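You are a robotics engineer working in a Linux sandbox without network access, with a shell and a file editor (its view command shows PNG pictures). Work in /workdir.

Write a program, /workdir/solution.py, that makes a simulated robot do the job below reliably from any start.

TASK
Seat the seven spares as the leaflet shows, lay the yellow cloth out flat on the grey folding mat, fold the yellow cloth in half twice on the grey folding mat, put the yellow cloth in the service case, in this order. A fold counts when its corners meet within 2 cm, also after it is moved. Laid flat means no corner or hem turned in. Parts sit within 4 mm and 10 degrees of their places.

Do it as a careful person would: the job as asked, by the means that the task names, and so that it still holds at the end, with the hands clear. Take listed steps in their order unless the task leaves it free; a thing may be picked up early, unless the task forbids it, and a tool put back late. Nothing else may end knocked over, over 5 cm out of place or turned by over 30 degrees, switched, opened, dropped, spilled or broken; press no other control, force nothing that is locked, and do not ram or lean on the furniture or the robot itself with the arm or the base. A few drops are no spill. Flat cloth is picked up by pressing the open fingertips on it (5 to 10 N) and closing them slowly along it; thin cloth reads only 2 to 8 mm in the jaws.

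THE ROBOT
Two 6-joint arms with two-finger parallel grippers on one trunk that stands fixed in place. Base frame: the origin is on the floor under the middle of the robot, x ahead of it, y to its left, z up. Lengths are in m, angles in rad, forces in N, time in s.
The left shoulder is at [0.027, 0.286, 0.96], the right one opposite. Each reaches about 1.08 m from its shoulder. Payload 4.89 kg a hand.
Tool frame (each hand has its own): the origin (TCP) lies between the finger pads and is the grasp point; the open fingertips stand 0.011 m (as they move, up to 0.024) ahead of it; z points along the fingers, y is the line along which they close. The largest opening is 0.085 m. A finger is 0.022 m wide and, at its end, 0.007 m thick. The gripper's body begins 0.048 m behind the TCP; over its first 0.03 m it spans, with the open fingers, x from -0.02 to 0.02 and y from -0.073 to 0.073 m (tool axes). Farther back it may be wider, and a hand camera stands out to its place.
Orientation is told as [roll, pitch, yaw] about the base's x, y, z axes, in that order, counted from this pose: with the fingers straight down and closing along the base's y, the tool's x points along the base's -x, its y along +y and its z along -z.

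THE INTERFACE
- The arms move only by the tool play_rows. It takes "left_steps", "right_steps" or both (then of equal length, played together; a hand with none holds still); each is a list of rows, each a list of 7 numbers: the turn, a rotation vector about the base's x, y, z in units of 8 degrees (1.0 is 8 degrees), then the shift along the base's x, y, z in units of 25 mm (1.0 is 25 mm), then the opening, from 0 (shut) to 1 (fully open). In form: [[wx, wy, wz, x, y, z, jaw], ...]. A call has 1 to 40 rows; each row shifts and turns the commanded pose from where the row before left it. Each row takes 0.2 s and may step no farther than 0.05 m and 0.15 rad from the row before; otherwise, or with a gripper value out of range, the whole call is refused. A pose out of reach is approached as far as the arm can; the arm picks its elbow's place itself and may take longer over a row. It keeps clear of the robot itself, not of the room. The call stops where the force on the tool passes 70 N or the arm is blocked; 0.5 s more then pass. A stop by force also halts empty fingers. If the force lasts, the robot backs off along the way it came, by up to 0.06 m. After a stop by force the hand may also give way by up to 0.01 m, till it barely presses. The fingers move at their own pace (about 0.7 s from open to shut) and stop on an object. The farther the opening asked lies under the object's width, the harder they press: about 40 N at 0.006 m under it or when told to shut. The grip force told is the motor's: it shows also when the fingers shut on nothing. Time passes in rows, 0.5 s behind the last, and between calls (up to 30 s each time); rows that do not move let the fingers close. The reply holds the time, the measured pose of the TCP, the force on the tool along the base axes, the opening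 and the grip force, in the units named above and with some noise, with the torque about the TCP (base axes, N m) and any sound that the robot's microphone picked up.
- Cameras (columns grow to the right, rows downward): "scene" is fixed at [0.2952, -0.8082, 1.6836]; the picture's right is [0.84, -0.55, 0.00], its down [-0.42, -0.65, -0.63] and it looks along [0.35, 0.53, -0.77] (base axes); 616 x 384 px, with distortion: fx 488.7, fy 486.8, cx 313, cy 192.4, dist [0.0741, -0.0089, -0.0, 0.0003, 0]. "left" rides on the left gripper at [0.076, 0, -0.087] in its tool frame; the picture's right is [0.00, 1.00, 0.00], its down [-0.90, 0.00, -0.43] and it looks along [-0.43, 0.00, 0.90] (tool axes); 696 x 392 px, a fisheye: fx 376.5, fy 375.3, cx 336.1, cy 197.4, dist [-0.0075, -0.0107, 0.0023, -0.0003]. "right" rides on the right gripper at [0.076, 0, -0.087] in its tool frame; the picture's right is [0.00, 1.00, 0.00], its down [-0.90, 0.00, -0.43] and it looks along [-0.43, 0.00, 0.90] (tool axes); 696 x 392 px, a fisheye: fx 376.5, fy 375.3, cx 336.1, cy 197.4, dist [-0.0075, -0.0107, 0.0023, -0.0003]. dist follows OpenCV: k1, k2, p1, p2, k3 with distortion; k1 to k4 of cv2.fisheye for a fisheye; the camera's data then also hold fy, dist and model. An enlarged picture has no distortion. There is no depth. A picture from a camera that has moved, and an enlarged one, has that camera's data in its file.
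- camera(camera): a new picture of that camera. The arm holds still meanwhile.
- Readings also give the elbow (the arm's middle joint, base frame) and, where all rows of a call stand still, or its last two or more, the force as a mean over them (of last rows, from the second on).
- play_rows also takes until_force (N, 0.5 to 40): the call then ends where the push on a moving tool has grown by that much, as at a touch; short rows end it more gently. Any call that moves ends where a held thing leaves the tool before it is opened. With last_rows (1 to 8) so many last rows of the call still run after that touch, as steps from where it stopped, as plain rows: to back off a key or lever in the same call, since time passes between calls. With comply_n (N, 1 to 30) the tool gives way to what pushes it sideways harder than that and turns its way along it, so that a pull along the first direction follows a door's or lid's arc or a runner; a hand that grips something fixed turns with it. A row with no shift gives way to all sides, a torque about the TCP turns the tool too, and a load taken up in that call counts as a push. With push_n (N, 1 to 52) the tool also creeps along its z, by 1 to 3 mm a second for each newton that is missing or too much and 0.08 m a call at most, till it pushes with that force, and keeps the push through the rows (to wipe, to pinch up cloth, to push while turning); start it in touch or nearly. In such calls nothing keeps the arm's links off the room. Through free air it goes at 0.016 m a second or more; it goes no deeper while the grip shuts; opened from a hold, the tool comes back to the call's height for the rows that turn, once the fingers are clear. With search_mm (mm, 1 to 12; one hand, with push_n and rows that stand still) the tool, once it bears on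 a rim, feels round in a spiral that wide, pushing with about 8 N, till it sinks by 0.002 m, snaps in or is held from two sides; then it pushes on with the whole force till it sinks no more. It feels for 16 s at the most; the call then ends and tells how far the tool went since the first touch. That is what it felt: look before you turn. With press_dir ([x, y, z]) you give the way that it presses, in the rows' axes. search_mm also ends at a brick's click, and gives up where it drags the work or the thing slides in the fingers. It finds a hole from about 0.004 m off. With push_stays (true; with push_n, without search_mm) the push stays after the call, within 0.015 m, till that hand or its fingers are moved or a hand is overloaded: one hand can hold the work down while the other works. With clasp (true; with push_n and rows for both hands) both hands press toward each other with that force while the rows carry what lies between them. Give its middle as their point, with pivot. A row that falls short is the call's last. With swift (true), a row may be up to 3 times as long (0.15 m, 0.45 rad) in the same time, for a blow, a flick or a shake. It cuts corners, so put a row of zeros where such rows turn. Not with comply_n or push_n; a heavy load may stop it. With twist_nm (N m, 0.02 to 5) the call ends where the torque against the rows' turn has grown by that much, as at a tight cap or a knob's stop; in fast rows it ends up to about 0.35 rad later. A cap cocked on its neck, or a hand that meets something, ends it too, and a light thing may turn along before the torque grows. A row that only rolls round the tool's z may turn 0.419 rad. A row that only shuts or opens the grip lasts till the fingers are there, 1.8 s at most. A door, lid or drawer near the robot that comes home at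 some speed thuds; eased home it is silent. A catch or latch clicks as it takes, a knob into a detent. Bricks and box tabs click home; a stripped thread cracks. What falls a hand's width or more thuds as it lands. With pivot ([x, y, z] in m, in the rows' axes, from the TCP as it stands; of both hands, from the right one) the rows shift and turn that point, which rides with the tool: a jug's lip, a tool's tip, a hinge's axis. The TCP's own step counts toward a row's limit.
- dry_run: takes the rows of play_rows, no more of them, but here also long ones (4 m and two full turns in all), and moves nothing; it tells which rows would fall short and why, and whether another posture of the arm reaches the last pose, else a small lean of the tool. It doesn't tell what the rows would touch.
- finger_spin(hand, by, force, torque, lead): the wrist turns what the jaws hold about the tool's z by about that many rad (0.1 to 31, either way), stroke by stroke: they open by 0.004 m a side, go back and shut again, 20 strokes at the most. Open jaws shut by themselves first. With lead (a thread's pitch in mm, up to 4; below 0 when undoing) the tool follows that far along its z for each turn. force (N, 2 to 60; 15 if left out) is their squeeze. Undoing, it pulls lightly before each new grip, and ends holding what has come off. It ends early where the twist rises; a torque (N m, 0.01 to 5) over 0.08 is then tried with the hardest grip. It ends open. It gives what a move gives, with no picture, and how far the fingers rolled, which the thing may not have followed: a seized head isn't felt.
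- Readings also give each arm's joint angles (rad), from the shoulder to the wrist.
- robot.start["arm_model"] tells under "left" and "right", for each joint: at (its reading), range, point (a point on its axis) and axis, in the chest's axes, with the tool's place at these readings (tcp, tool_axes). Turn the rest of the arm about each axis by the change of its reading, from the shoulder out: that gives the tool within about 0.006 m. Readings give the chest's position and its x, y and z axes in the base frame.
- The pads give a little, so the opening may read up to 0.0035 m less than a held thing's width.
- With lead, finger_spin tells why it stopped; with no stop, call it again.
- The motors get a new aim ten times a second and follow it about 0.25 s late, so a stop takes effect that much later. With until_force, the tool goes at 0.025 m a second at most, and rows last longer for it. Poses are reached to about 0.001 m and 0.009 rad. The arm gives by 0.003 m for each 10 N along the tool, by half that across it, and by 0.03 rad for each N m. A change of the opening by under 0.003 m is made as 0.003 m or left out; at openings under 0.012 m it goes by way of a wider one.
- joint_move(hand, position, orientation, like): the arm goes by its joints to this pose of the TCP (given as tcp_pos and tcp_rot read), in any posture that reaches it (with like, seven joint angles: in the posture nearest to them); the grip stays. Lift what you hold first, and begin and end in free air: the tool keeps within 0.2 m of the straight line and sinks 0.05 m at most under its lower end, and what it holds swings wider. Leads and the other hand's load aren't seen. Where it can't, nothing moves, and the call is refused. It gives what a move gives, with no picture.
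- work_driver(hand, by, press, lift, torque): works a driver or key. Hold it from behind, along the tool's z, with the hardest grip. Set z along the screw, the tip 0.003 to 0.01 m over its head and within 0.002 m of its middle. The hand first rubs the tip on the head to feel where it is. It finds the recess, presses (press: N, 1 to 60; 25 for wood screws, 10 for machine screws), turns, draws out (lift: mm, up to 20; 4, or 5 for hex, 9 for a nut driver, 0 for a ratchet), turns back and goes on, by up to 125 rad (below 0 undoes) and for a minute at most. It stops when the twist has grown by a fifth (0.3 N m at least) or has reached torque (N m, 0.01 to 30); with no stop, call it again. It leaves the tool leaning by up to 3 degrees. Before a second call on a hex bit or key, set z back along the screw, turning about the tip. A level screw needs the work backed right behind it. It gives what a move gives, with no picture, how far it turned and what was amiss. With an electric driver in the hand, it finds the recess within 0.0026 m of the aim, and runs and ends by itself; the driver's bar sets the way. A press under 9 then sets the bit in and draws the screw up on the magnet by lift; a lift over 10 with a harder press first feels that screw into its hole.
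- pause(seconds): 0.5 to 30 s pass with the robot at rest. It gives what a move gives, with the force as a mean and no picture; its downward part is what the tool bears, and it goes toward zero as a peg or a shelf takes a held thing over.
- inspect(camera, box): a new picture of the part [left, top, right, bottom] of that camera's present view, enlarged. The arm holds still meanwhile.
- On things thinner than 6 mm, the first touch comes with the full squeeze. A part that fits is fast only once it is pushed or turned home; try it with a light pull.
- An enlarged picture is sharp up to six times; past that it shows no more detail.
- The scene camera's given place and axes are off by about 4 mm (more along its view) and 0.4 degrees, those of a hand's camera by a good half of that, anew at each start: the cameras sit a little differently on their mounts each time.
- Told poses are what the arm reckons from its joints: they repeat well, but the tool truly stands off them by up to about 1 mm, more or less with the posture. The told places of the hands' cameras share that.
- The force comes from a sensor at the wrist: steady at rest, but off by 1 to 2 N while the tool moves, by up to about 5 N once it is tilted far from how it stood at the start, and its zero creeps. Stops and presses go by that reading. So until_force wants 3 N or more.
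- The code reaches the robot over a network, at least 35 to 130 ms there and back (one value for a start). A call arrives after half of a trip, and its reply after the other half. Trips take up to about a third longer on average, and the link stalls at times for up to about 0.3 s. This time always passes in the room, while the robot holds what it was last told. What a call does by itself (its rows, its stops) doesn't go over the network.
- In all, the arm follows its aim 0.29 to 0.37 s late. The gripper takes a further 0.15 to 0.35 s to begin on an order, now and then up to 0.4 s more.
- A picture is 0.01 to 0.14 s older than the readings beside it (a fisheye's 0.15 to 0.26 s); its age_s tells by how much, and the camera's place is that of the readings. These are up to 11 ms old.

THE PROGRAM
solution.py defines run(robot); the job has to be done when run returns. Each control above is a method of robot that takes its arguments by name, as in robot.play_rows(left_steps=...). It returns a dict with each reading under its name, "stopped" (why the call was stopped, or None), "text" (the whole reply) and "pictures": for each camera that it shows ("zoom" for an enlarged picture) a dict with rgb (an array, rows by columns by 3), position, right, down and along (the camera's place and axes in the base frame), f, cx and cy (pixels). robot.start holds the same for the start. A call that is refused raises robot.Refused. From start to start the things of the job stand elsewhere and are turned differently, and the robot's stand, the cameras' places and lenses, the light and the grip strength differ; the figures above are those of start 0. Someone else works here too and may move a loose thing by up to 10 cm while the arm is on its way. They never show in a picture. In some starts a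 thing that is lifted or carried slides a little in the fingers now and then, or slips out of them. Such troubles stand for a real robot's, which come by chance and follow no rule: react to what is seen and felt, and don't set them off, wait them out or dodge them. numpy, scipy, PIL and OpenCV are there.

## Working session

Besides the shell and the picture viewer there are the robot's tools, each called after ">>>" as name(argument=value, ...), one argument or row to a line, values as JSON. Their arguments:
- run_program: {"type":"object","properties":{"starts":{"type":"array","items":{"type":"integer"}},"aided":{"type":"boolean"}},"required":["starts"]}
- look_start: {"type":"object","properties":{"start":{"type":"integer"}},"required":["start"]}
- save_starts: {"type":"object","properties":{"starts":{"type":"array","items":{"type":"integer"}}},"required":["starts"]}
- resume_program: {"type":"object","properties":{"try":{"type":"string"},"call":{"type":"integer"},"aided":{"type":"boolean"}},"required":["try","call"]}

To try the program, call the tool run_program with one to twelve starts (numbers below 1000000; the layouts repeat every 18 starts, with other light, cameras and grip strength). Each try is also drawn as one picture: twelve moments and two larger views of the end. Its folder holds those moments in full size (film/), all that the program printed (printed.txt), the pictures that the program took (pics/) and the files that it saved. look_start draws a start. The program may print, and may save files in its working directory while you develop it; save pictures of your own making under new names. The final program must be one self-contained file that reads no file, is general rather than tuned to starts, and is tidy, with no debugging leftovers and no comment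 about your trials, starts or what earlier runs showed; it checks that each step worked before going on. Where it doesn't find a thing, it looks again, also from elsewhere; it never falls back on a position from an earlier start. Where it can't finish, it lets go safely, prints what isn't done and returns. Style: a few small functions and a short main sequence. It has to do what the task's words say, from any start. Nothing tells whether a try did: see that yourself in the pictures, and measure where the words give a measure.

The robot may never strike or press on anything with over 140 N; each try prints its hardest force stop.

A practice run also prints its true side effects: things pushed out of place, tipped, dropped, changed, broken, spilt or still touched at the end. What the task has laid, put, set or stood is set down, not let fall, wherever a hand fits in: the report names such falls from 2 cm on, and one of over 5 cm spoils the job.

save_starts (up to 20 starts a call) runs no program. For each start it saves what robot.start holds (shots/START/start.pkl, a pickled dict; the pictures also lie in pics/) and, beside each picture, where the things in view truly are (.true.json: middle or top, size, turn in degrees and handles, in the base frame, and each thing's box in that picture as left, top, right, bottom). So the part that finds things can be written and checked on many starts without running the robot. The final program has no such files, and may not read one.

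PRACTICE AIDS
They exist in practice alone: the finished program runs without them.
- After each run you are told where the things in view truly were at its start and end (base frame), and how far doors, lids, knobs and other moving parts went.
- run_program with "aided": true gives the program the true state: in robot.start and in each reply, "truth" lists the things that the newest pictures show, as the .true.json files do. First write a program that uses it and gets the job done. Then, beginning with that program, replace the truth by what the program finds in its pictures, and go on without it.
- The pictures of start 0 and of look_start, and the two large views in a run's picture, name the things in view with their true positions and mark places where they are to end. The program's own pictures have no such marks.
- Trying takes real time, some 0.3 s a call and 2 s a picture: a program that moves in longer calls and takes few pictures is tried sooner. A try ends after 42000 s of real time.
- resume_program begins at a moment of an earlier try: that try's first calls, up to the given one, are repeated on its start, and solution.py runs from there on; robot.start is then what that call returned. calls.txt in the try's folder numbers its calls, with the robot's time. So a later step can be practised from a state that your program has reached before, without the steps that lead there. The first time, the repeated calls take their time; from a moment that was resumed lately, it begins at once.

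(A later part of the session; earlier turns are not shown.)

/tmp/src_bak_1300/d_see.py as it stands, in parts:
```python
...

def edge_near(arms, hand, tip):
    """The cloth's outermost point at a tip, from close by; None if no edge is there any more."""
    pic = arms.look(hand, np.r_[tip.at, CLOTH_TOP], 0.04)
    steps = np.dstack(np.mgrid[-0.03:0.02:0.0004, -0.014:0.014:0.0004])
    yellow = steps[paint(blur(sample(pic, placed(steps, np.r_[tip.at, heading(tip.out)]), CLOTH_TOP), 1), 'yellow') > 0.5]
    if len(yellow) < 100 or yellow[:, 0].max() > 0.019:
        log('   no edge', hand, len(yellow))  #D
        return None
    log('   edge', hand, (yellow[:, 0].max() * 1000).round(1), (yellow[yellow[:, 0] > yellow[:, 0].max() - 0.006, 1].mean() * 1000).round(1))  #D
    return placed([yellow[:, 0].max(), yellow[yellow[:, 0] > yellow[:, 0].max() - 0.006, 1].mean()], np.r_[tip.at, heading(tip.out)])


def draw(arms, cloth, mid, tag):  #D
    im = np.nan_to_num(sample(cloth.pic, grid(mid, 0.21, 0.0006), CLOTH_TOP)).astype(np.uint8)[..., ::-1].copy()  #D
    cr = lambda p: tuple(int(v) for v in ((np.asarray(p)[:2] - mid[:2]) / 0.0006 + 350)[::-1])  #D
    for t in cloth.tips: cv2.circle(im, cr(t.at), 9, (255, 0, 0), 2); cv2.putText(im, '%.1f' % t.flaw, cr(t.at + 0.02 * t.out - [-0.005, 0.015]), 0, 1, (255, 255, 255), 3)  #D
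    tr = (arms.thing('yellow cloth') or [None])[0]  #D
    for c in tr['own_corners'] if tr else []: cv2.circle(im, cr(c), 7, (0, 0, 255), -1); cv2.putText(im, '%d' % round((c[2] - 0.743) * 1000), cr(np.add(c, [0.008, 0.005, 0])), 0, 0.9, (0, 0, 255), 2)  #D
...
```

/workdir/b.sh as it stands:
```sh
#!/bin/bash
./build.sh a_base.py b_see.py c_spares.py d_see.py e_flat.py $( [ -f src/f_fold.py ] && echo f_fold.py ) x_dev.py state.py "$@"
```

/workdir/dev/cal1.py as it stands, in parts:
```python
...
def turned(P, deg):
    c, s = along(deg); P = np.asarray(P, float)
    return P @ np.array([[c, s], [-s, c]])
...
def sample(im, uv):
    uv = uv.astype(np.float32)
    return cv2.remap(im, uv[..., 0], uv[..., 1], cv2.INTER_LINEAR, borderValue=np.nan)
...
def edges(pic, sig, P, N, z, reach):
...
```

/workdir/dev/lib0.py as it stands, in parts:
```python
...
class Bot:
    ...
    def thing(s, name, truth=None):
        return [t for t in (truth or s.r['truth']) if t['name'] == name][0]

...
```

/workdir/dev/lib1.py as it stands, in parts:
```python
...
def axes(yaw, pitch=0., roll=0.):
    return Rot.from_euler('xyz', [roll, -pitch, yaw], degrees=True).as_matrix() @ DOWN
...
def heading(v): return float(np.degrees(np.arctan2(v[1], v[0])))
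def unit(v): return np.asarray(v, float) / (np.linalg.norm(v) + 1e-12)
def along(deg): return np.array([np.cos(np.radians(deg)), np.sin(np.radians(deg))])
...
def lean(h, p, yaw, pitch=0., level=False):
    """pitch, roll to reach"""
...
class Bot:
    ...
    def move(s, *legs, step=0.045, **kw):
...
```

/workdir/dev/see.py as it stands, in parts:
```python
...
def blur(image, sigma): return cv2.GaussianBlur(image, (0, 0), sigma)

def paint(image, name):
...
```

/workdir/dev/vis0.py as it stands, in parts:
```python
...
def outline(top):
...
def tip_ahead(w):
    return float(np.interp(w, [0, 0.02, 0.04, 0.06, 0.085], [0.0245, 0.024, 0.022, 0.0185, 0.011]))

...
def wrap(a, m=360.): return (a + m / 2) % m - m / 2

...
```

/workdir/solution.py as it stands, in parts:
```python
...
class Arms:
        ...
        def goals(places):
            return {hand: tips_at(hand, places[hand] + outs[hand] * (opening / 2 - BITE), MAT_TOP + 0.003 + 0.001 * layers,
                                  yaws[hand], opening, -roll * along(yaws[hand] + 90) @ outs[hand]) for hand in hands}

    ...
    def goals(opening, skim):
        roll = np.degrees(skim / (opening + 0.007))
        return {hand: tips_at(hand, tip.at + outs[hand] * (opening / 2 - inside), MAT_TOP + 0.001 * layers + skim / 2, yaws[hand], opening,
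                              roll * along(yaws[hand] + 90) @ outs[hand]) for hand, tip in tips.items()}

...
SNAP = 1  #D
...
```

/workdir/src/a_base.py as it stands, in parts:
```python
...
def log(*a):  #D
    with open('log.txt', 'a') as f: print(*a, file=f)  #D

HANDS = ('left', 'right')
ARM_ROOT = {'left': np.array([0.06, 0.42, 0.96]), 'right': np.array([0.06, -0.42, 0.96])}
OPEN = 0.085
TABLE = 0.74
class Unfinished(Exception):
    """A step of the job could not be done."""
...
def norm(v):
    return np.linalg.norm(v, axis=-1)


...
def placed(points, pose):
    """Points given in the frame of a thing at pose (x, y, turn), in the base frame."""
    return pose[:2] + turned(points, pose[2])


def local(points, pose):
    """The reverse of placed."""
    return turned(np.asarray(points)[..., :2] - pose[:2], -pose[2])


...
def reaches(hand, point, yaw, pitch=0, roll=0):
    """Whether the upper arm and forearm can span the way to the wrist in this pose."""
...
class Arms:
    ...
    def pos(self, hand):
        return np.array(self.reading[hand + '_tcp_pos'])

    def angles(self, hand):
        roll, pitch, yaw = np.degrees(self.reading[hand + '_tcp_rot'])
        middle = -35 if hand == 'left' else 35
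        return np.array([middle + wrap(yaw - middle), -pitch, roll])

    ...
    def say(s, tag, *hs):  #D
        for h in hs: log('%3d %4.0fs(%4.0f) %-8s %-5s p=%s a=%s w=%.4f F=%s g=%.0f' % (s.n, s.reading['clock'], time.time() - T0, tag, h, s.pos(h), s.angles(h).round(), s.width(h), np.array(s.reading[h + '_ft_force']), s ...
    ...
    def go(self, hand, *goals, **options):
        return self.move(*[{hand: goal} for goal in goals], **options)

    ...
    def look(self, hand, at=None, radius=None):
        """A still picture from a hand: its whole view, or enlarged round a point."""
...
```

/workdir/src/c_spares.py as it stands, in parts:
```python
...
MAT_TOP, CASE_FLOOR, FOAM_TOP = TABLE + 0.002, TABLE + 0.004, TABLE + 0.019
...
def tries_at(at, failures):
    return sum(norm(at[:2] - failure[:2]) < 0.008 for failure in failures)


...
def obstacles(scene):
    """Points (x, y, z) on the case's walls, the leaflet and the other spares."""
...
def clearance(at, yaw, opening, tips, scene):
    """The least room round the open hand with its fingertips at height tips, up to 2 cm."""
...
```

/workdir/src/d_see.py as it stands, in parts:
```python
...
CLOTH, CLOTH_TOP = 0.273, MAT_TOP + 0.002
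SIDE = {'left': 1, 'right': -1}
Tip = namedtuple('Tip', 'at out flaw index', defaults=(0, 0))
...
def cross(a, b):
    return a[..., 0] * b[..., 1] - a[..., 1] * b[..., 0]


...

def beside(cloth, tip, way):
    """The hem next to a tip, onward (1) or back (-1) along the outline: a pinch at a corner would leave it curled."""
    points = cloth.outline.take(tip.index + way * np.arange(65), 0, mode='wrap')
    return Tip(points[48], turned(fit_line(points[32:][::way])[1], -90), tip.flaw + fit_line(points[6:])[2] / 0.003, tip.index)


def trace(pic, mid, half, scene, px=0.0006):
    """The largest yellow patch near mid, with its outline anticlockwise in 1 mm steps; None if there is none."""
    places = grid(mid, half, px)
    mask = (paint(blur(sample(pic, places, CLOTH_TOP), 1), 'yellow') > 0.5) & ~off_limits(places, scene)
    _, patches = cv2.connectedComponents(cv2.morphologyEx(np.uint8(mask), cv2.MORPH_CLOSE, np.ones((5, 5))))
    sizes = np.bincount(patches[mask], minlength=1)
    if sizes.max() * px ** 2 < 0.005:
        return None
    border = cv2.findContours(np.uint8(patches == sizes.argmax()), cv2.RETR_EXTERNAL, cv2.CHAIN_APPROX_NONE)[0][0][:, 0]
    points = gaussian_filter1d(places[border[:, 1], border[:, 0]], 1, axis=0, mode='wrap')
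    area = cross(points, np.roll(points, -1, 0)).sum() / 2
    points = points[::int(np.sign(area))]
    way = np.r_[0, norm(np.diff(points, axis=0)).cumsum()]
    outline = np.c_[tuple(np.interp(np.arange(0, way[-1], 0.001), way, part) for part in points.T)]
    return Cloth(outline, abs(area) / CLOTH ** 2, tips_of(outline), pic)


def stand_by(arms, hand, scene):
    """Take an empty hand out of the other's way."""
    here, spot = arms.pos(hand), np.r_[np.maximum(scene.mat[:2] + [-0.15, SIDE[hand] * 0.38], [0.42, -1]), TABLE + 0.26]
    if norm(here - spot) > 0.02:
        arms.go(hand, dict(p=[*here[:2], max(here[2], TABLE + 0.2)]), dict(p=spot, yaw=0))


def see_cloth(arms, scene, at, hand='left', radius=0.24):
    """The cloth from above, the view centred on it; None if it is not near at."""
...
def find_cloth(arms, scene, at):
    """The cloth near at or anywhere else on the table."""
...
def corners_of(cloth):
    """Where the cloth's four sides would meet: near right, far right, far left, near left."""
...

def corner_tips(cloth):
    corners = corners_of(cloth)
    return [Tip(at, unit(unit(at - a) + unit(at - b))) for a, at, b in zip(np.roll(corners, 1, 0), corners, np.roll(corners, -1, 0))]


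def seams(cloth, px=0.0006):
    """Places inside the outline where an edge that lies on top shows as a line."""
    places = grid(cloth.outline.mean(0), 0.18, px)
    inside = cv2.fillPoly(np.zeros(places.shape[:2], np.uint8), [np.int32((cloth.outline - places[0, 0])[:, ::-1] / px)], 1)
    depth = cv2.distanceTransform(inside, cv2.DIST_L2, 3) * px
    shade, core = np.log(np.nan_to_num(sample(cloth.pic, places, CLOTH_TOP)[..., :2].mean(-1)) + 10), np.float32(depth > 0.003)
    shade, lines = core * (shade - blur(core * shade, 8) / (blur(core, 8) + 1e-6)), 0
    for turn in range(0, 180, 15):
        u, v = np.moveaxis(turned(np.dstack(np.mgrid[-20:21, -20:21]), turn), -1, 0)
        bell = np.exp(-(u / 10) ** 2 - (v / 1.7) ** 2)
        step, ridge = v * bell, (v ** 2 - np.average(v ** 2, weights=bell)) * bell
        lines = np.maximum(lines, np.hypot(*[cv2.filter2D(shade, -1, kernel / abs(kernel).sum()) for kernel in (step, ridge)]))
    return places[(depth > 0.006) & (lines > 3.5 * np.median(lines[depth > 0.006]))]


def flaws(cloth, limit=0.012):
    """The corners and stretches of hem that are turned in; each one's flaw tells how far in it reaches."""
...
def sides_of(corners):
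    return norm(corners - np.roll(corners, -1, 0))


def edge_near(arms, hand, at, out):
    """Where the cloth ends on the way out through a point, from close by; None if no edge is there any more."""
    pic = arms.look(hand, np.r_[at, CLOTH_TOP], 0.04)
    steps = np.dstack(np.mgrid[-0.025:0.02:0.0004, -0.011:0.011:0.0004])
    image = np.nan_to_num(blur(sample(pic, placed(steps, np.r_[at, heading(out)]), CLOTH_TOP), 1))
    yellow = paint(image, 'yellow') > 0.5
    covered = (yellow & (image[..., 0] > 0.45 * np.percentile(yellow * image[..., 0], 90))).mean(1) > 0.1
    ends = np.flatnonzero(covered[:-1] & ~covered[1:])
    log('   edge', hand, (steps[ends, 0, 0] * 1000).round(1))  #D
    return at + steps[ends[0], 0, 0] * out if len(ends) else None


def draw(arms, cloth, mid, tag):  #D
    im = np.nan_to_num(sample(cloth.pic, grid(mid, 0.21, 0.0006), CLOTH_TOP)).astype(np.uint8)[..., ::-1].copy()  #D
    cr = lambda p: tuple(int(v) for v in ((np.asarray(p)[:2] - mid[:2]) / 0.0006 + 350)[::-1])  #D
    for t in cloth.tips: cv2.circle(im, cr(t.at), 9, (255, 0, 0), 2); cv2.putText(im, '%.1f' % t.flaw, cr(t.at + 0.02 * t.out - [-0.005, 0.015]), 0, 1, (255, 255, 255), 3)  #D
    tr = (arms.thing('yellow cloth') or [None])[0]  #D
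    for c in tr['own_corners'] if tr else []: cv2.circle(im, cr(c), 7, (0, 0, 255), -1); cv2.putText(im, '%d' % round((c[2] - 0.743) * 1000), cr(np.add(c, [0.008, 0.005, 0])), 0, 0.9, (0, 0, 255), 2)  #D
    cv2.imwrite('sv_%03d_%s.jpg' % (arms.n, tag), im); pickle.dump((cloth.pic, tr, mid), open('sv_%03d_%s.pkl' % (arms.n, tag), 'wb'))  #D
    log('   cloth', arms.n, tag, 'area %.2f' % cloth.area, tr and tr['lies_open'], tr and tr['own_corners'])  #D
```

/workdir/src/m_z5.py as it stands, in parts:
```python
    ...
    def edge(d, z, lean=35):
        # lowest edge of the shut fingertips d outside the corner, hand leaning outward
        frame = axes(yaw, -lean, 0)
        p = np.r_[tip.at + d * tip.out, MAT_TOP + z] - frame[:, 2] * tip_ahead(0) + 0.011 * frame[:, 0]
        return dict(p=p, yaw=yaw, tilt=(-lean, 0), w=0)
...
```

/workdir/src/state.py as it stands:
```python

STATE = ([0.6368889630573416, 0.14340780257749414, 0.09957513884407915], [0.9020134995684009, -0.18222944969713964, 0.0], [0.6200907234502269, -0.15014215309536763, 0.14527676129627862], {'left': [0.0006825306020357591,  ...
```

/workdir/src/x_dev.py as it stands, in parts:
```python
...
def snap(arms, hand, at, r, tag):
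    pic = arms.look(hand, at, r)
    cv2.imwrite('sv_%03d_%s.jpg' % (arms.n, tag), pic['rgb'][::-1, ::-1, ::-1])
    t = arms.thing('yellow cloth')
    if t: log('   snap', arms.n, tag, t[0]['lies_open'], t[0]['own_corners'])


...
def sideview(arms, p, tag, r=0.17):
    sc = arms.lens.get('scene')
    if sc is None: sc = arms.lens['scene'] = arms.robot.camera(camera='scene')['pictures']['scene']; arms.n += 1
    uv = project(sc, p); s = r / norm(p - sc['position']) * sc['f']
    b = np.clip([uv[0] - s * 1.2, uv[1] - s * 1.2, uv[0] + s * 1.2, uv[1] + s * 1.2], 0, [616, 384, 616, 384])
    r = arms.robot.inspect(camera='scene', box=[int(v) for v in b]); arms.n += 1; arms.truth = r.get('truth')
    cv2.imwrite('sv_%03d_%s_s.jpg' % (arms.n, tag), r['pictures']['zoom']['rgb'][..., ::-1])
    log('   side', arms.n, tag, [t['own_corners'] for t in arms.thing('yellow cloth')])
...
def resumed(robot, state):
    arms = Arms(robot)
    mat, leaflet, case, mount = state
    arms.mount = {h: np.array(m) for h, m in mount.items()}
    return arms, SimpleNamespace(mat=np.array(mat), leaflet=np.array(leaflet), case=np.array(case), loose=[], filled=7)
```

View /tmp/a.png

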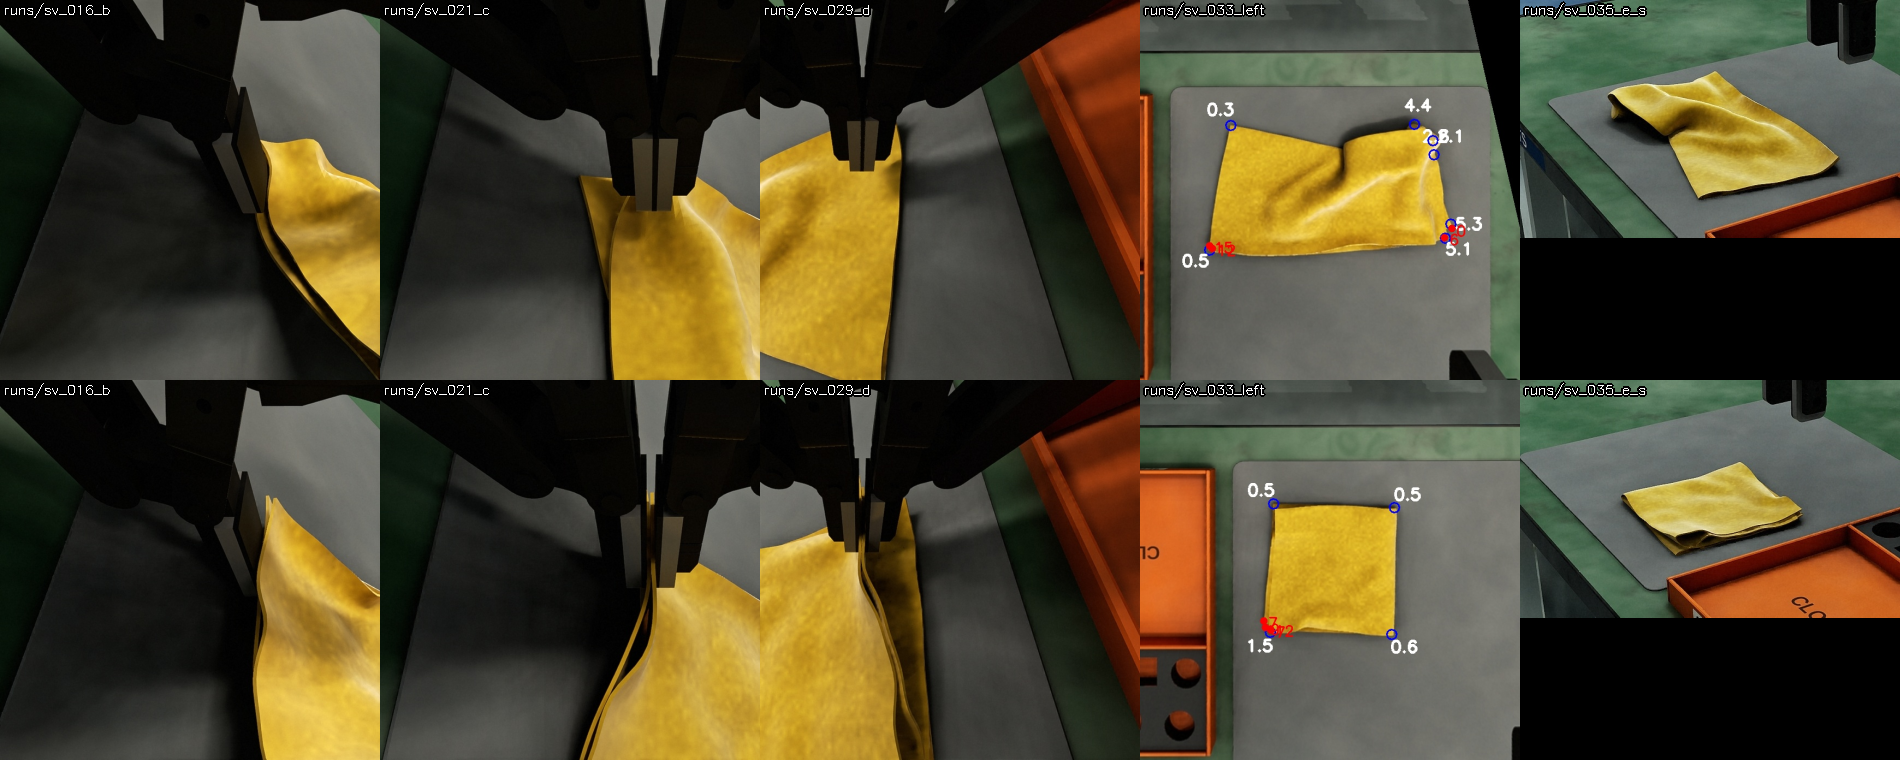

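```bash
cd /workdir; cp -r src /tmp/src_bak_2030; python3 - <<'EOF'
import re
s = open('src/d_see.py').read()
a, b = s.index('def beside('), s.index('def trace(')
s = s[:a] + s[b:]
a, b = s.index('def corner_tips('), s.index('def seams(')
s = s[:a] + '''def hem_at(a, b, part):
    """A place on the side from corner a to the next corner b."""
    return Tip(a + part * (b - a), turned(unit(b - a), -90))


''' + s[b:]
a, b = s.index('def edge_near('), s.index('def draw(')
s = s[:a] + '''def edge_near(arms, hand, tip):
    """The cloth's outermost point at a tip, from close by; None if no edge is there any more."""
    pic, pose = arms.look(hand, np.r_[tip.at, CLOTH_TOP], 0.04), np.r_[tip.at, heading(tip.out)]
    steps = np.dstack(np.mgrid[-0.03:0.02:0.0004, -0.013:0.013:0.0004])
    image = np.nan_to_num(blur(sample(pic, placed(steps, pose), CLOTH_TOP), 1))
    yellow = paint(image, 'yellow') > 0.5
    yellow &= image[..., 0] > 0.45 * np.percentile(yellow * image[..., 0], 97)
    covered = yellow.sum(1) > 3
    ends = [end for end in np.flatnonzero(covered[:-1] & ~covered[1:]) if covered[max(0, end - 9):end].sum() == 9]
    log('   edge', hand, (steps[ends, 0, 0] * 1000).round(1))  #D
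    if not ends:
        return None
    last = slice(ends[0] - 9, ends[0])
    return tip._replace(at=placed([steps[ends[0], 0, 0], steps[last][yellow[last]][:, 1].mean()], pose))


''' + s[b:]
open('src/d_see.py', 'w').write(s)
EOF
cat > src/e_flat.py <<'EOF'


# ---------------------------------------------------------------- handling the cloth

BITE, CREASE_BITE = 0.037, 0.025


def cloth_place(scene):
    """Where the flat cloth's middle is to be: on the mat, a little toward where both arms reach best."""
    return scene.mat[:2] + [np.clip(0.3 * (0.6 - scene.mat[0]), -0.012, 0.012), 0]


def far_yaws(scene):
    """The hands' yaws at the far hem. Where the right one must lean, its camera is turned away from the case."""
    return dict(left=-90, right=90 if reaches('right', np.r_[cloth_place(scene) + [0.12, -0.085], TABLE + 0.05], 90, 6) else -90)


def finger_goal(hand, tip, yaw, inside, z, opening, slant):
    """The goal with the outer fingertip inside a tip of the cloth, the lower one z over the mat and the hand slanted outward.
    The slant gives way to the trunk and to the arm's reach."""
    side = np.sign(along(yaw + 90) @ tip.out)
    out = side * along(yaw + 90)
    if (slant * out)[0] < -5:
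        slant = np.clip(slant, *np.array([-1, 1]) * np.interp(tip.at[0] - inside * out[0], [0.37, 0.47], [18, 45]))
    toward = np.sign(along(yaw) @ (tip.at - ARM_ROOT[hand][:2]))
    slants = np.linspace(slant, np.clip(slant, -10, 10), 20)
    for pitch, slant in [(0, less) for less in slants] + [(toward * pitch, slants[-1]) for pitch in range(51)]:
        frame = axes(yaw, pitch, -side * slant)
        middle = tip.at - out * (inside + opening / 2 * np.cos(np.radians(slant)))
        rise = z + (opening / 2 + 0.007) * abs(frame[2, 1]) + 0.008 * abs(frame[2, 0])
        point = np.r_[middle, MAT_TOP + rise] - frame[:, 2] * tip_ahead(opening)
        if reaches(hand, point + [0, 0, 0.025], yaw, pitch, -side * slant):
            break
    return dict(p=point, yaw=yaw, tilt=(pitch, -side * slant), w=opening)


def fingers(grips, inside, z, opening=0, slant=0, **leg):
    """A leg of finger goals for grips, which give each hand its tip and its yaw."""
    return {**{hand: finger_goal(hand, *grip, inside, z, opening, slant) for hand, grip in grips.items()}, **leg}


def each(hands, n=None, **goal):
    return {**dict.fromkeys(hands, goal), 'n': n} if n else dict.fromkeys(hands, goal)


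def has_cloth(arms, *hands):
    return all(arms.jaw[hand] == 0 and arms.width(hand) > 0.0009 for hand in hands)


def hand_yaw(hand, tip, usual, scene):
    """The yaw that closes the fingers most nearly across a tip, near the usual one, and what it costs in awkwardness."""
    points = obstacles(scene)

    def cost(yaw):
        pitch = abs(lean(hand, np.r_[tip.at, MAT_TOP + 0.05], yaw, level=True)[0])
        room = clearance(tip.at - 0.015 * tip.out, yaw, 0.042, MAT_TOP, scene)
        camera = norm(points - [*tip.at - 0.076 * along(yaw), TABLE + 0.11 - 0.0015 * pitch]).min()
        return (abs(wrap(yaw - 90 - heading(tip.out), 180)) / 30 + max(0, abs(yaw - usual) - 75) / 30 + max(0, pitch - 20) / 5
                + 9 * (room < 0.003) + 9 * (camera < 0.035))

    yaws = -35 * SIDE[hand] + wrap(heading(tip.out) + np.arange(0, 360, 15) + 35 * SIDE[hand])
    return min((cost(yaw), yaw) for yaw in yaws if abs(yaw + 35 * SIDE[hand]) < 145)[::-1]


def hover(arms, goals):
    """Bring hands from wherever they are to 5 cm over their goals; tells whether they got there."""
    far = [hand for hand, goal in goals.items() if norm((arms.pos(hand) - goal['p'])[:2]) > 0.06]
    rise = {hand: dict(by=[0, 0, max(0, TABLE + 0.16 - arms.pos(hand)[2])]) for hand in far}
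    high = {hand: dict(goals[hand], by=[0, 0, 0.14]) for hand in far}
    return arms.move(*([rise, high] if far else []), {hand: dict(goal, by=[0, 0, 0.05]) for hand, goal in goals.items()})


def pinch(arms, grips, bite=BITE, layers=1):
    """Pinch the cloth at its edge: one finger presses on it while the other ploughs the edge up against that one."""
    opening = bite + 0.003
    slant = np.degrees(0.0012 * layers / (opening + 0.007))
    for _ in range(3):
        empty = {hand: grip for hand, grip in grips.items() if not has_cloth(arms, hand)}
        if not hover(arms, fingers(empty, -0.003, 0.004, opening, slant)):
            return False
        empty = {hand: (edge_near(arms, hand, tip), yaw) for hand, (tip, yaw) in empty.items()}
        if any(tip is None for tip, _ in empty.values()):
            return False
        arms.move(*[fingers(empty, -0.003, z, opening, slant, step=step) for z, step in ((0.028, 0.045), (0.009, 0.01), (0.003, 0.0021))])
        arms.move(each(empty, 4), fingers(empty, bite - 0.014, 0.003, 0.014, slant, n=5), each(empty, w=0), push_n=7)
        arms.say('shut', *empty)  #D
        arms.move(each(empty, 2, by=[0, 0, 0.02 / layers]))
        arms.say('pinch', *empty)  #D
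        if has_cloth(arms, *grips):
            return True
    return False


def gather(arms, grips):
    """Pinch up a ridge of flat cloth between the fingers; tells whether all hands hold one."""
    for _ in range(3):
        empty = {hand: grip for hand, grip in grips.items() if not has_cloth(arms, hand)}
        if not hover(arms, fingers(empty, -0.021, 0.004, 0.042)):
            return False
        arms.move(fingers(empty, -0.021, 0.012, 0.042, step=0.015), fingers(empty, -0.021, 0.004, 0.042, n=3))
        arms.move(each(empty, 4), each(empty, 7, w=0.014), each(empty, w=0), push_n=7)
        arms.move(each(empty, 2, by=[0, 0, 0.02]))
        arms.say('gathered', *empty)  #D
        if has_cloth(arms, *grips):
            return True
    return False


def release(arms):
    """Lower whatever holds the cloth to the table, open it and lift it clear."""
    for hand in HANDS:
        if arms.jaw[hand] == 0:
            if has_cloth(arms, hand) and arms.pos(hand)[2] > TABLE + 0.05:
                arms.go(hand, dict(p=[*arms.pos(hand)[:2], TABLE + 0.04]), step=0.005, until_force=4)
            arms.go(hand, dict(w=0.04), dict(by=[0, 0, 0.06]))


def iron(arms, scene, tips):
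    """At each tip, pin the cloth with one finger, skim outward with the other and press it down on what is turned up."""
    for tip in sorted(tips, key=lambda tip: (tip.at[1] > scene.mat[1] - 0.05, heading(tip.out))):
        hand = 'left' if tip.at[1] > scene.mat[1] - 0.05 else 'right'
        yaw, cost = hand_yaw(hand, tip._replace(at=tip.at + 0.01 * tip.out), arms.angles(hand)[0], scene)
        pin = np.clip(tip.flaw + 0.04, 0.06, 0.09)

        def spread(opening, z=0.002, skim=0.004, **leg):
            return fingers({hand: (tip, yaw)}, pin - opening, z, opening, -np.degrees(skim / (opening + 0.007)), **leg)

        stand_by(arms, HANDS[hand == 'left'], scene)
        log('   iron', hand, tip, round(yaw), round(cost, 1))  #D
        if cost < 6 and hover(arms, spread(0.016)):
            arms.move(spread(0.016, 0.015, step=0.02), spread(0.016, n=3))
            strokes = [spread(opening, n=3) for opening in np.linspace(0.016, pin - 0.012, 5)[1:]]
            arms.move(each([hand], 3), *strokes, each([hand], 2), spread(pin - 0.012, skim=0, n=4), each([hand], 3), push_n=6)
            arms.say('ironed', hand)  #D
            arms.move(each([hand], 3, by=[0, 0, 0.05]))


# ---------------------------------------------------------------- laying the cloth flat

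def trail(arms, scene, hand):
    """Let the cloth hang from one hand and draw it out along the mat; tells whether it is still held."""
    def at(y, z):
        return dict(p=[scene.mat[0] - 0.03, scene.mat[1] + y, z], yaw=0)

    here = arms.pos(hand)
    arms.go(hand, dict(p=[*(here[:2] + at(-0.12, 0)['p'][:2]) / 2, TABLE + 0.36]), at(-0.17, TABLE + 0.43), step=0.04)
    if has_cloth(arms, hand):
        arms.go(hand, at(-0.05, TABLE + 0.36), at(0.22, TABLE + 0.08), at(0.28, TABLE + 0.035), step=0.035)
    arms.say('trailed', hand)  #D
    return has_cloth(arms, hand)


def lay(arms, scene, by_corners):
    """Spread the cloth between both hands, let it hang before the table, draw it over the edge onto the mat and let go."""
    start, span = (arms.pos('left') + arms.pos('right'))[:2] / 2, (arms.pos('left') - arms.pos('right'))[:2]
    yaws = dict(left=-90, right=90) if by_corners else far_yaws(scene)
    width, turn = norm(span), wrap(heading(span) - 90)
    edge, (x, y) = scene.mat[0] - 0.218, cloth_place(scene)

    def both(x, z, y=y, skew=0):
        return {hand: dict(p=[*[x, y] + side * along(90 + skew) * width / 2, TABLE + z], yaw=yaws[hand]) for hand, side in SIDE.items()}

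    legs = []
    for part in 0.25, 0.5, 0.75, 1:
        at = start + part * ([edge + 0.1, y] - start)
        legs.append(both(at[0], min(0.34, 0.06 + 0.4 * part), at[1], (1 - part) * turn))
        for hand in HANDS:
            legs[-1][hand]['yaw'] += (1 - part) * (arms.angles(hand)[0] - yaws[hand])
    arms.move(*legs, step=0.04)
    if by_corners:
        width = max(width, 0.3)
        arms.move(both(edge + 0.1, 0.34), step=0.005, until_force=3)
        arms.say('taut', *HANDS)  #D
        width = arms.pos('left')[1] - arms.pos('right')[1] - 0.005
    log('   span %.3f' % width)  #D
    if has_cloth(arms, *HANDS):
        arms.move(both(edge - 0.04, 0.33), both(edge - 0.04, 0.14))
        arms.move(both(edge + 0.05, 0.08 if by_corners else 0.1), step=0.04)
    if by_corners:
        end, short = x + CLOTH / 2 - np.clip((CLOTH - width) / 2, 0.012, 0.035), both(x + 0.035, 0.05)
        yaws = dict(left=-45, right=45)
        arms.move(dict(short, step=0.035), both(end, 0.04), step=0.02)
    else:
        hems = {hand: (Tip(np.array([x + CLOTH / 2, y + side * width / 2]), along(0)), yaws[hand]) for hand, side in SIDE.items()}
        arms.move(fingers(hems, 0.1, 0.08, step=0.03), fingers(hems, BITE, 0.05, step=0.015))
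        arms.move(each(HANDS, w=OPEN), each(HANDS, 3), each(HANDS, 3, by=[0.02, 0, 0.02]))
    arms.say('laid', *HANDS)  #D


def near_hem(cloth, scene):
    """Grips on the near hem of a cloth that is nearly open, away from its corners, or None if the hands cannot get there."""
    near_right, _, _, near_left = corners_of(cloth)
    turn, length = heading(near_left - near_right) - 90, norm(near_left - near_right)
    tips = {hand: hem_at(near_left, near_right, 0.5 - side * 0.093 / length) for hand, side in SIDE.items()}
    fits = {hand: hand_yaw(hand, tip, far_yaws(scene)[hand] + turn, scene) for hand, tip in tips.items()}
    log('   hem', tips['left'].at, tips['right'].at, fits)  #D
    if length > 0.24 and max(cost for _, cost in fits.values()) < 3:
        return {hand: (tip, fits[hand][0]) for hand, tip in tips.items()}
    return None


def best_pair(cloth, scene, failed):
    """Grips at the two tips most like neighbouring corners, or None."""
    pairs = []
    for a, b in permutations(cloth.tips, 2):
        span = a.at - b.at
        if 0.18 < norm(span) < 0.3 and abs(wrap(heading(span) - 80)) < 90:
            beyond = cross(span, cloth.outline.mean(0) - b.at) < 0
            first, second = (a, b) if beyond else (b, a)
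            hem = np.roll(cloth.outline, -first.index, 0)[:(second.index - first.index) % len(cloth.outline)]
            cost = a.flaw + b.flaw + max(0, abs(norm(span) - CLOTH) - 0.005) / 0.015 + abs(wrap(heading(span) - 90)) / 60
            cost += abs(cross(hem - b.at, unit(span))).max() / 0.015 + 4 * (tries_at(a.at, failed) + tries_at(b.at, failed))
            pairs.append((cost + (not beyond), len(pairs), dict(left=a, right=b), heading(span)))
    for cost, _, tips, way in sorted(pairs)[:4]:
        fits = {hand: hand_yaw(hand, tip, way - 180 * (hand == 'left'), scene) for hand, tip in tips.items()}
        log('   pair %.1f' % cost, tips['left'].at, tips['right'].at, fits)  #D
        if max(cost for _, cost in fits.values()) < 3:
            return {hand: (tip, fits[hand][0]) for hand, tip in tips.items()}
    return None


def best_corner(cloth, scene, last, failed):
    """A grip for one hand at the likeliest corner, far from the last grip if there was one, or None."""
    grips = []
    for tip in cloth.tips:
        hand = 'left' if tip.at[1] > scene.mat[1] - 0.2 and norm(tip.at - ARM_ROOT['left'][:2]) < norm(tip.at - ARM_ROOT['right'][:2]) + 0.15 else 'right'
        yaw, cost = hand_yaw(hand, tip, 0, scene)
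        if cost < 8:
            cost += tip.flaw - sum(norm(tip.at - place) for place in last) / 0.02 + 9 * tries_at(tip.at, failed)
            grips.append((cost, len(grips), {hand: (tip, yaw)}))
    log('   corner', grips and min(grips))  #D
    return min(grips)[2] if grips else None


def neighbour(arms, scene):
    """With the cloth trailing from a corner in the left hand, a grip for the right at the next corner or the hem near it, or None."""
    held = arms.pos('left')[:2]
    cloth = see_cloth(arms, scene, held - [0, 0.2], 'right')
    if cloth is None or norm(cloth.outline - held).max() < 0.3:
        return None
    reach = norm(cloth.outline - held)
    axis, ring = unit(cloth.outline[reach.argmax()] - held), np.flatnonzero(abs(reach - 0.26) < 0.02)
    widest = ring[abs(cross(cloth.outline[ring] - held, axis)).argmax()]
    hem = hem_at(*cloth.outline.take([widest - 8, widest + 8], 0, mode='wrap'), 0.5)._replace(flaw=1.5)
    tip = min([hem] + [tip for tip in cloth.tips if 0.21 < norm(tip.at - held) < 0.28], key=lambda tip: tip.flaw)
    yaw, cost = hand_yaw('right', tip, heading(held - tip.at), scene)
    log('   neighbour', tip, yaw, cost)  #D
    return {'right': (tip, yaw)} if cost < 4 else None


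def in_place(cloth, scene):
    """Whether the cloth lies about square on the mat and within its edges."""
    corners = local(corners_of(cloth), scene.mat)
    return abs(corners).max() < 0.176 and abs(wrap(heading(corners[1] - corners[0]))) < 10


def lies_flat(cloth):
    return abs(sides_of(corners_of(cloth)) - CLOTH - 0.004).max() < 0.008 and not flaws(cloth, 0.016)


def flatten(arms, scene, at):
    """Lay the cloth out flat on the mat, taking it up again by better corners, and at last by a hem, until it is."""
    last, failed, areas = [], [], [0]
    for _ in range(30):
        cloth = find_cloth(arms, scene, at)
        at = cloth_place(scene)
        if cloth.area > 0.93 and in_place(cloth, scene):
            found = flaws(cloth)
            if 0 < len(found) <= 3:
                iron(arms, scene, found)
                cloth = find_cloth(arms, scene, at)
            if in_place(cloth, scene) and lies_flat(cloth):
                return cloth
        gaining = cloth.area > 0.5 and (len(areas) < 3 or cloth.area > min(0.85, max(areas[:-1]) + 0.05))
        hem = cloth.area > 0.85 and not failed and near_hem(cloth, scene)
        grips = hem or gaining and best_pair(cloth, scene, failed) or best_corner(cloth, scene, last, failed)
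        if not grips:
            break
        if len(grips) == 1:
            stand_by(arms, HANDS['left' in grips], scene)
        if not pinch(arms, grips):
            failed += [tip.at for hand, (tip, _) in grips.items() if not has_cloth(arms, hand)]
        elif len(grips) == 2:
            lay(arms, scene, not hem)
            last, failed, areas = [], [], areas + [cloth.area]
        else:
            last, failed, areas = [arms.pos(hand)[:2] for hand in grips if trail(arms, scene, hand) and 1], [], [0]
            grips = has_cloth(arms, 'left') and neighbour(arms, scene)
            if grips and pinch(arms, grips):
                lay(arms, scene, True)
                last = []
        release(arms)
    raise Unfinished('the cloth could not be laid flat')
EOF
cat > src/f_fold.py <<'EOF'


# ---------------------------------------------------------------- folding and stowing the cloth

def lay_down(arms, grips, inside, z, slant):
    """Open the slanted hands with the lower fingers at rest, then draw them out from under the cloth's edge."""
    arms.move(fingers(grips, inside, z, 0.04, slant, n=4), each(grips, 5), fingers(grips, -0.014, z, 0.04, slant, n=5),
              each(grips, 3), each(grips, 3, by=[0, 0, 0.04]))


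def fold_once(arms, scene, cloth):
    """Lift the flat cloth by its middle line, so that its halves hang together, and drape it down toward the robot."""
    near_right, far_right, far_left, near_left = corners_of(cloth)
    line, yaws = ((near_left + far_left) / 2, (near_right + far_right) / 2), far_yaws(scene)
    turn, span = heading(line[0] - line[1]) - 90, 0.64 * norm(line[0] - line[1])
    if not gather(arms, {hand: (hem_at(*line, 0.5 - 0.32 * side), yaws[hand] + turn) for hand, side in SIDE.items()}):
        return
    x, y = scene.mat[:2] + np.clip([0.48 - scene.mat[0], 0.3 * (0.11 - scene.mat[1])], [-0.148, -0.02], [-0.04, 0.02])
    crease = {hand: (Tip(np.array([x, y + side * span / 2]), along(180)), yaws[hand]) for hand, side in SIDE.items()}
    arms.move(each(HANDS, 6, by=[0, 0, 0.11]), fingers(crease, 0.18, 0.125), step=0.02)
    if has_cloth(arms, *HANDS):
        arms.move(fingers(crease, 0.11, 0.09), fingers(crease, 0.055, 0.04, 0, 32), fingers(crease, 0.023, 0.014, 0, 45), step=0.015)
        arms.say('draped', *HANDS)  #D
        lay_down(arms, crease, 0.023, 0.014, 45)


def take_hems(arms, cloth):
    """The right hand lifts the doubled cloth's crease, so that the left can slide a finger under both hems and take them."""
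    _, _, far_left, near_left = corners = corners_of(cloth)
    middle, hem, lifted = hem_at(far_left, near_left, 0.55), hem_at(far_left, near_left, 0.2), hem_at(near_left, corners[0], 0.22)
    yaw = heading(hem.out) - 90
    entry, hems, crease = {'left': (middle, yaw)}, {'left': (hem, yaw)}, {'right': (lifted, yaw + 90)}
    if not (hover(arms, fingers(entry, -0.06, 0.05, 0.055, 45)) and pinch(arms, crease, CREASE_BITE, 2)):
        return None
    arms.move(fingers(crease, 0.03, 0.055, 0, 40), step=0.01)
    arms.say('lifted', 'right')  #D
    if not has_cloth(arms, 'right'):
        return None
    arms.move(fingers(entry, -0.02, 0.03, 0.055, 45), fingers(entry, -0.015, 0.001, 0.055, 45), step=0.015)
    arms.move(fingers(entry, 0.018, 0.001, 0.055, 45), fingers(hems, 0.018, 0.002, 0.055, 45), step=0.006)
    arms.say('under', 'left')  #D
    arms.move(fingers(crease, 0.021, 0.004, 0, 40), step=0.01)
    arms.move(fingers(hems, 0.018, 0.0065, 0.014, 45, n=6), each(hems, w=0))
    arms.say('shut', 'left')  #D
    arms.move(fingers(crease, 0.019, 0.003, 0.03, 40, n=4), each(crease, 3), fingers(crease, -0.011, 0.013, 0.03, 40, n=4),
              each(crease, 3, by=[0, 0, 0.08]))
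    if SNAP: snap(arms, 'left', np.r_[hem.at - 0.01 * hem.out, 0.76], 0.06, 'held')  #D
    return hems if has_cloth(arms, 'left') else None


def fold_again(arms, scene, cloth):
    """Turn the doubled cloth's left half over onto its right half, like a page."""
    near_right, far_right, _, _ = corners_of(cloth)
    hems = take_hems(arms, cloth)
    if hems:
        stand_by(arms, 'right', scene)
        (hem, yaw), target = hems['left'], hem_at(near_right, far_right, 0.8)
        goal = {'left': (target, yaw)}
        arms.move(fingers(hems, 0.044, 0.06, 0, 30), fingers(hems, 0.091, 0.1), fingers(goal, 0.127, 0.11, 0, 20), step=0.015)
        arms.move(fingers(goal, 0.067, 0.08, 0, END[0]), fingers(goal, END[2], END[1], 0, END[0]), step=0.015)
        arms.say('over', 'left')  #D
        if SNAP: snap(arms, 'left', arms.pos('left') - [0, 0, 0.03], 0.08, 'over')  #D
        arms.move(each(goal, w=0.05), each(goal, 3), fingers(goal, -0.01, 0.035, 0.05, END[0], n=3), fingers(goal, -0.01, 0.08, 0.05, n=5))
END = [30, 0.025, 0.022]; SNAP = 0  #D


def stow(arms, scene, cloth):
    """Lift the folded cloth by its crease, draw it over the case's rim and lay it in the large compartment."""
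    _, _, far_left, near_left = corners_of(cloth)
    crease = hem_at(far_left, near_left, 0.5)
    held = {'right': (crease, heading(crease.out) - 90)}
    goal = {'right': (Tip(placed([-0.059, -0.069], scene.case), along(scene.case[2] - 90)), scene.case[2])}
    stand_by(arms, 'left', scene)
    if pinch(arms, held, CREASE_BITE, 4):
        arms.move(fingers(held, 0.04, 0.06), fingers(held, 0.11, 0.135), step=0.015)
        arms.say('hangs', 'right')  #D
        if SNAP: sideview(arms, arms.pos('right') - [0, 0, 0.08], 'hangs', 0.1)  #D
        if has_cloth(arms, 'right'):
            arms.move(fingers(goal, 0.19, 0.135), fingers(goal, 0.13, 0.12), fingers(goal, 0.09, 0.095), step=0.015)
            arms.move(fingers(goal, 0.042, 0.042, 0, 25), fingers(goal, 0.017, 0.016, 0, 30), step=0.012)
            arms.say('stowed', 'right')  #D
            arms.move(fingers(goal, 0.012, 0.016, 0.03, 30, n=4), each(goal, 4), fingers(goal, -0.008, 0.03, 0.03, 30, n=4), each(goal, 4, by=[0, 0, 0.07]))


def truth_gaps(arms):  #D
    for t in arms.thing('yellow cloth'):  #D
        C = np.array(t['own_corners']); P = (0, 1), (2, 3), (1, 2), (3, 0), (0, 2), (1, 3)  #D
        log('   GAPS', [round(norm(C[i] - C[j]) * 1000) for i, j in P], '2d', [round(norm((C[i] - C[j])[:2]) * 1000) for i, j in P], 'z', ((C[:, 2] - 0.743) * 1000).round(), t['lies_open'])  #D
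EOF
cat > src/x_v.py <<'EOF'


def variant():
    import fcntl
    with open('/workdir/queue.txt', 'r+') as f:
        fcntl.flock(f, fcntl.LOCK_EX); lines = f.read().split('\n'); f.seek(0); f.truncate(); f.write('\n'.join(lines[1:]))
    log('VARIANT', lines[0])
    return SimpleNamespace(**eval('dict(%s)' % lines[0]))


def report(arms, scene, at, tag):
    cloth = find_cloth(arms, scene, at)
    flaws(cloth); truth_gaps(arms)
    log(tag, arms.n, round(arms.reading['clock']))
    return cloth


def report_case(arms, scene):
    cloth = see_cloth(arms, scene, placed([-0.059, 0], scene.case), 'right', 0.14)
    if cloth: flaws(cloth); log('   in case', local(cloth.outline, scene.case).min(0) + [0.059, 0], local(cloth.outline, scene.case).max(0) + [0.059, 0]); truth_gaps(arms)
    log('STOW', arms.n, round(arms.reading['clock']))
    sideview(arms, np.r_[placed([-0.059, 0], scene.case), 0.75], 'case', 0.1)
EOF
cat > src/m_v2.py <<'EOF'


def run(robot):
    global END, SNAP, CREASE_BITE
    V = variant(); SNAP = 1
    arms, scene = resumed(robot, STATE)
    cloth = report(arms, scene, scene.mat[:2] - [0.07, 0], 'START')
    if cloth.area > 0.4:
        END = V.end
        fold_again(arms, scene, cloth); release(arms)
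        cloth = report(arms, scene, scene.mat[:2] - [0.07, 0.07], 'FOLD2')
    CREASE_BITE = V.bite
    stow(arms, scene, cloth); release(arms)
    report_case(arms, scene)
EOF
cat > queue.txt <<'EOF'
end=[10, 0.035, 0.026], bite=0.025
bite=0.02
EOF
./b.sh x_v.py m_v2.py
```

```text
1429 solution.py
```

>>> resume_program(
  try="050_start2",
  call=243,
  aided=true,
)

```text
start 2: the program ran to its end; ended at 567 s after 46 calls; force stops 0; side effects: none; picture: runs/057_start2/film.png
truly, at the start (base frame, m): oil bottle middle [0.721, -0.407, 0.782], turned 119.0 degrees; grease pot middle [0.813, -0.306, 0.762], turned 61.0 degrees; filter cartridge middle [0.666, -0.454, 0.764], turned -89.0 degrees; spare relay middle [0.462, -0.425, 0.762], turned 104.0 degrees; shock absorber middle [0.487, -0.337, 0.77], turned 34.0 degrees; suction cup middle [0.615, -0.368, 0.761], turned 58.0 degrees; suction cup middle [0.552, -0.362, 0.761], turned -19.0 degrees; yellow cloth middle [0.602, 0.429, 0.756], its own corners [[0.614, 0.514, 0.741], [0.58, 0.437, 0.741], [0.576, 0.295, 0.743], [0.517, 0.454, 0.744]], 29% lying open; grey folding mat top [0.638, 0.143, 0.742], turned -90.0 degrees; case top [0.561, -0.15, 0.744], turned -90.0 degrees; service case middle [0.62, -0.15, 0.752], turned -90.0 degrees
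truly, at the end (base frame, m): oil bottle middle [0.721, -0.407, 0.782], turned 119.0 degrees; grease pot middle [0.813, -0.306, 0.762], turned 61.0 degrees; filter cartridge middle [0.666, -0.454, 0.764], turned -89.0 degrees; spare relay middle [0.462, -0.425, 0.762], turned 104.0 degrees; shock absorber middle [0.487, -0.337, 0.77], turned 34.0 degrees; suction cup middle [0.615, -0.368, 0.761], turned 58.0 degrees; suction cup middle [0.552, -0.362, 0.761], turned -19.0 degrees; yellow cloth middle [0.57, -0.151, 0.749], its own corners [[0.65, -0.116, 0.746], [0.632, -0.084, 0.745], [0.641, -0.086, 0.745], [0.64, -0.087, 0.747]], 27% lying open; grey folding mat top [0.638, 0.143, 0.742], turned -90.0 degrees; case top [0.561, -0.15, 0.744], turned -90.0 degrees; service case middle [0.62, -0.15, 0.752], turned -90.0 degrees; yellow plug middle [0.612, 0.814, 0.747], turned -90.0 degrees
```

>>> resume_program(
  try="056_start2",
  call=276,
  aided=true,
)

```text
start 2: the program ran to its end; ended at 572 s after 22 calls; force stops 0; side effects: none; picture: runs/058_start2/film.png
truly, at the start (base frame, m): oil bottle middle [0.721, -0.407, 0.782], turned 119.0 degrees; grease pot middle [0.813, -0.306, 0.762], turned 61.0 degrees; filter cartridge middle [0.666, -0.454, 0.764], turned -89.0 degrees; spare relay middle [0.462, -0.425, 0.762], turned 104.0 degrees; shock absorber middle [0.487, -0.337, 0.77], turned 34.0 degrees; suction cup middle [0.615, -0.368, 0.761], turned 58.0 degrees; suction cup middle [0.552, -0.362, 0.761], turned -19.0 degrees; yellow cloth middle [0.602, 0.429, 0.756], its own corners [[0.614, 0.514, 0.741], [0.58, 0.437, 0.741], [0.576, 0.295, 0.743], [0.517, 0.454, 0.744]], 29% lying open; grey folding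 mat top [0.638, 0.143, 0.742], turned -90.0 degrees; case top [0.561, -0.15, 0.744], turned -90.0 degrees; service case middle [0.62, -0.15, 0.752], turned -90.0 degrees
truly, at the end (base frame, m): oil bottle middle [0.721, -0.407, 0.782], turned 119.0 degrees; grease pot middle [0.813, -0.306, 0.762], turned 61.0 degrees; filter cartridge middle [0.666, -0.454, 0.764], turned -89.0 degrees; spare relay middle [0.462, -0.425, 0.762], turned 104.0 degrees; shock absorber middle [0.487, -0.337, 0.77], turned 34.0 degrees; suction cup middle [0.615, -0.368, 0.761], turned 58.0 degrees; suction cup middle [0.552, -0.362, 0.761], turned -19.0 degrees; yellow cloth middle [0.546, -0.132, 0.755], its own corners [[0.551, -0.07, 0.745], [0.567, -0.051, 0.772], [0.588, -0.045, 0.771], [0.591, -0.051, 0.77]], 27% lying open; grey folding mat top [0.638, 0.143, 0.742], turned -90.0 degrees; case top [0.561, -0.15, 0.744], turned -90.0 degrees; service case middle [0.62, -0.15, 0.752], turned -90.0 degrees; yellow plug middle [0.612, 0.814, 0.747], turned -90.0 degrees
```

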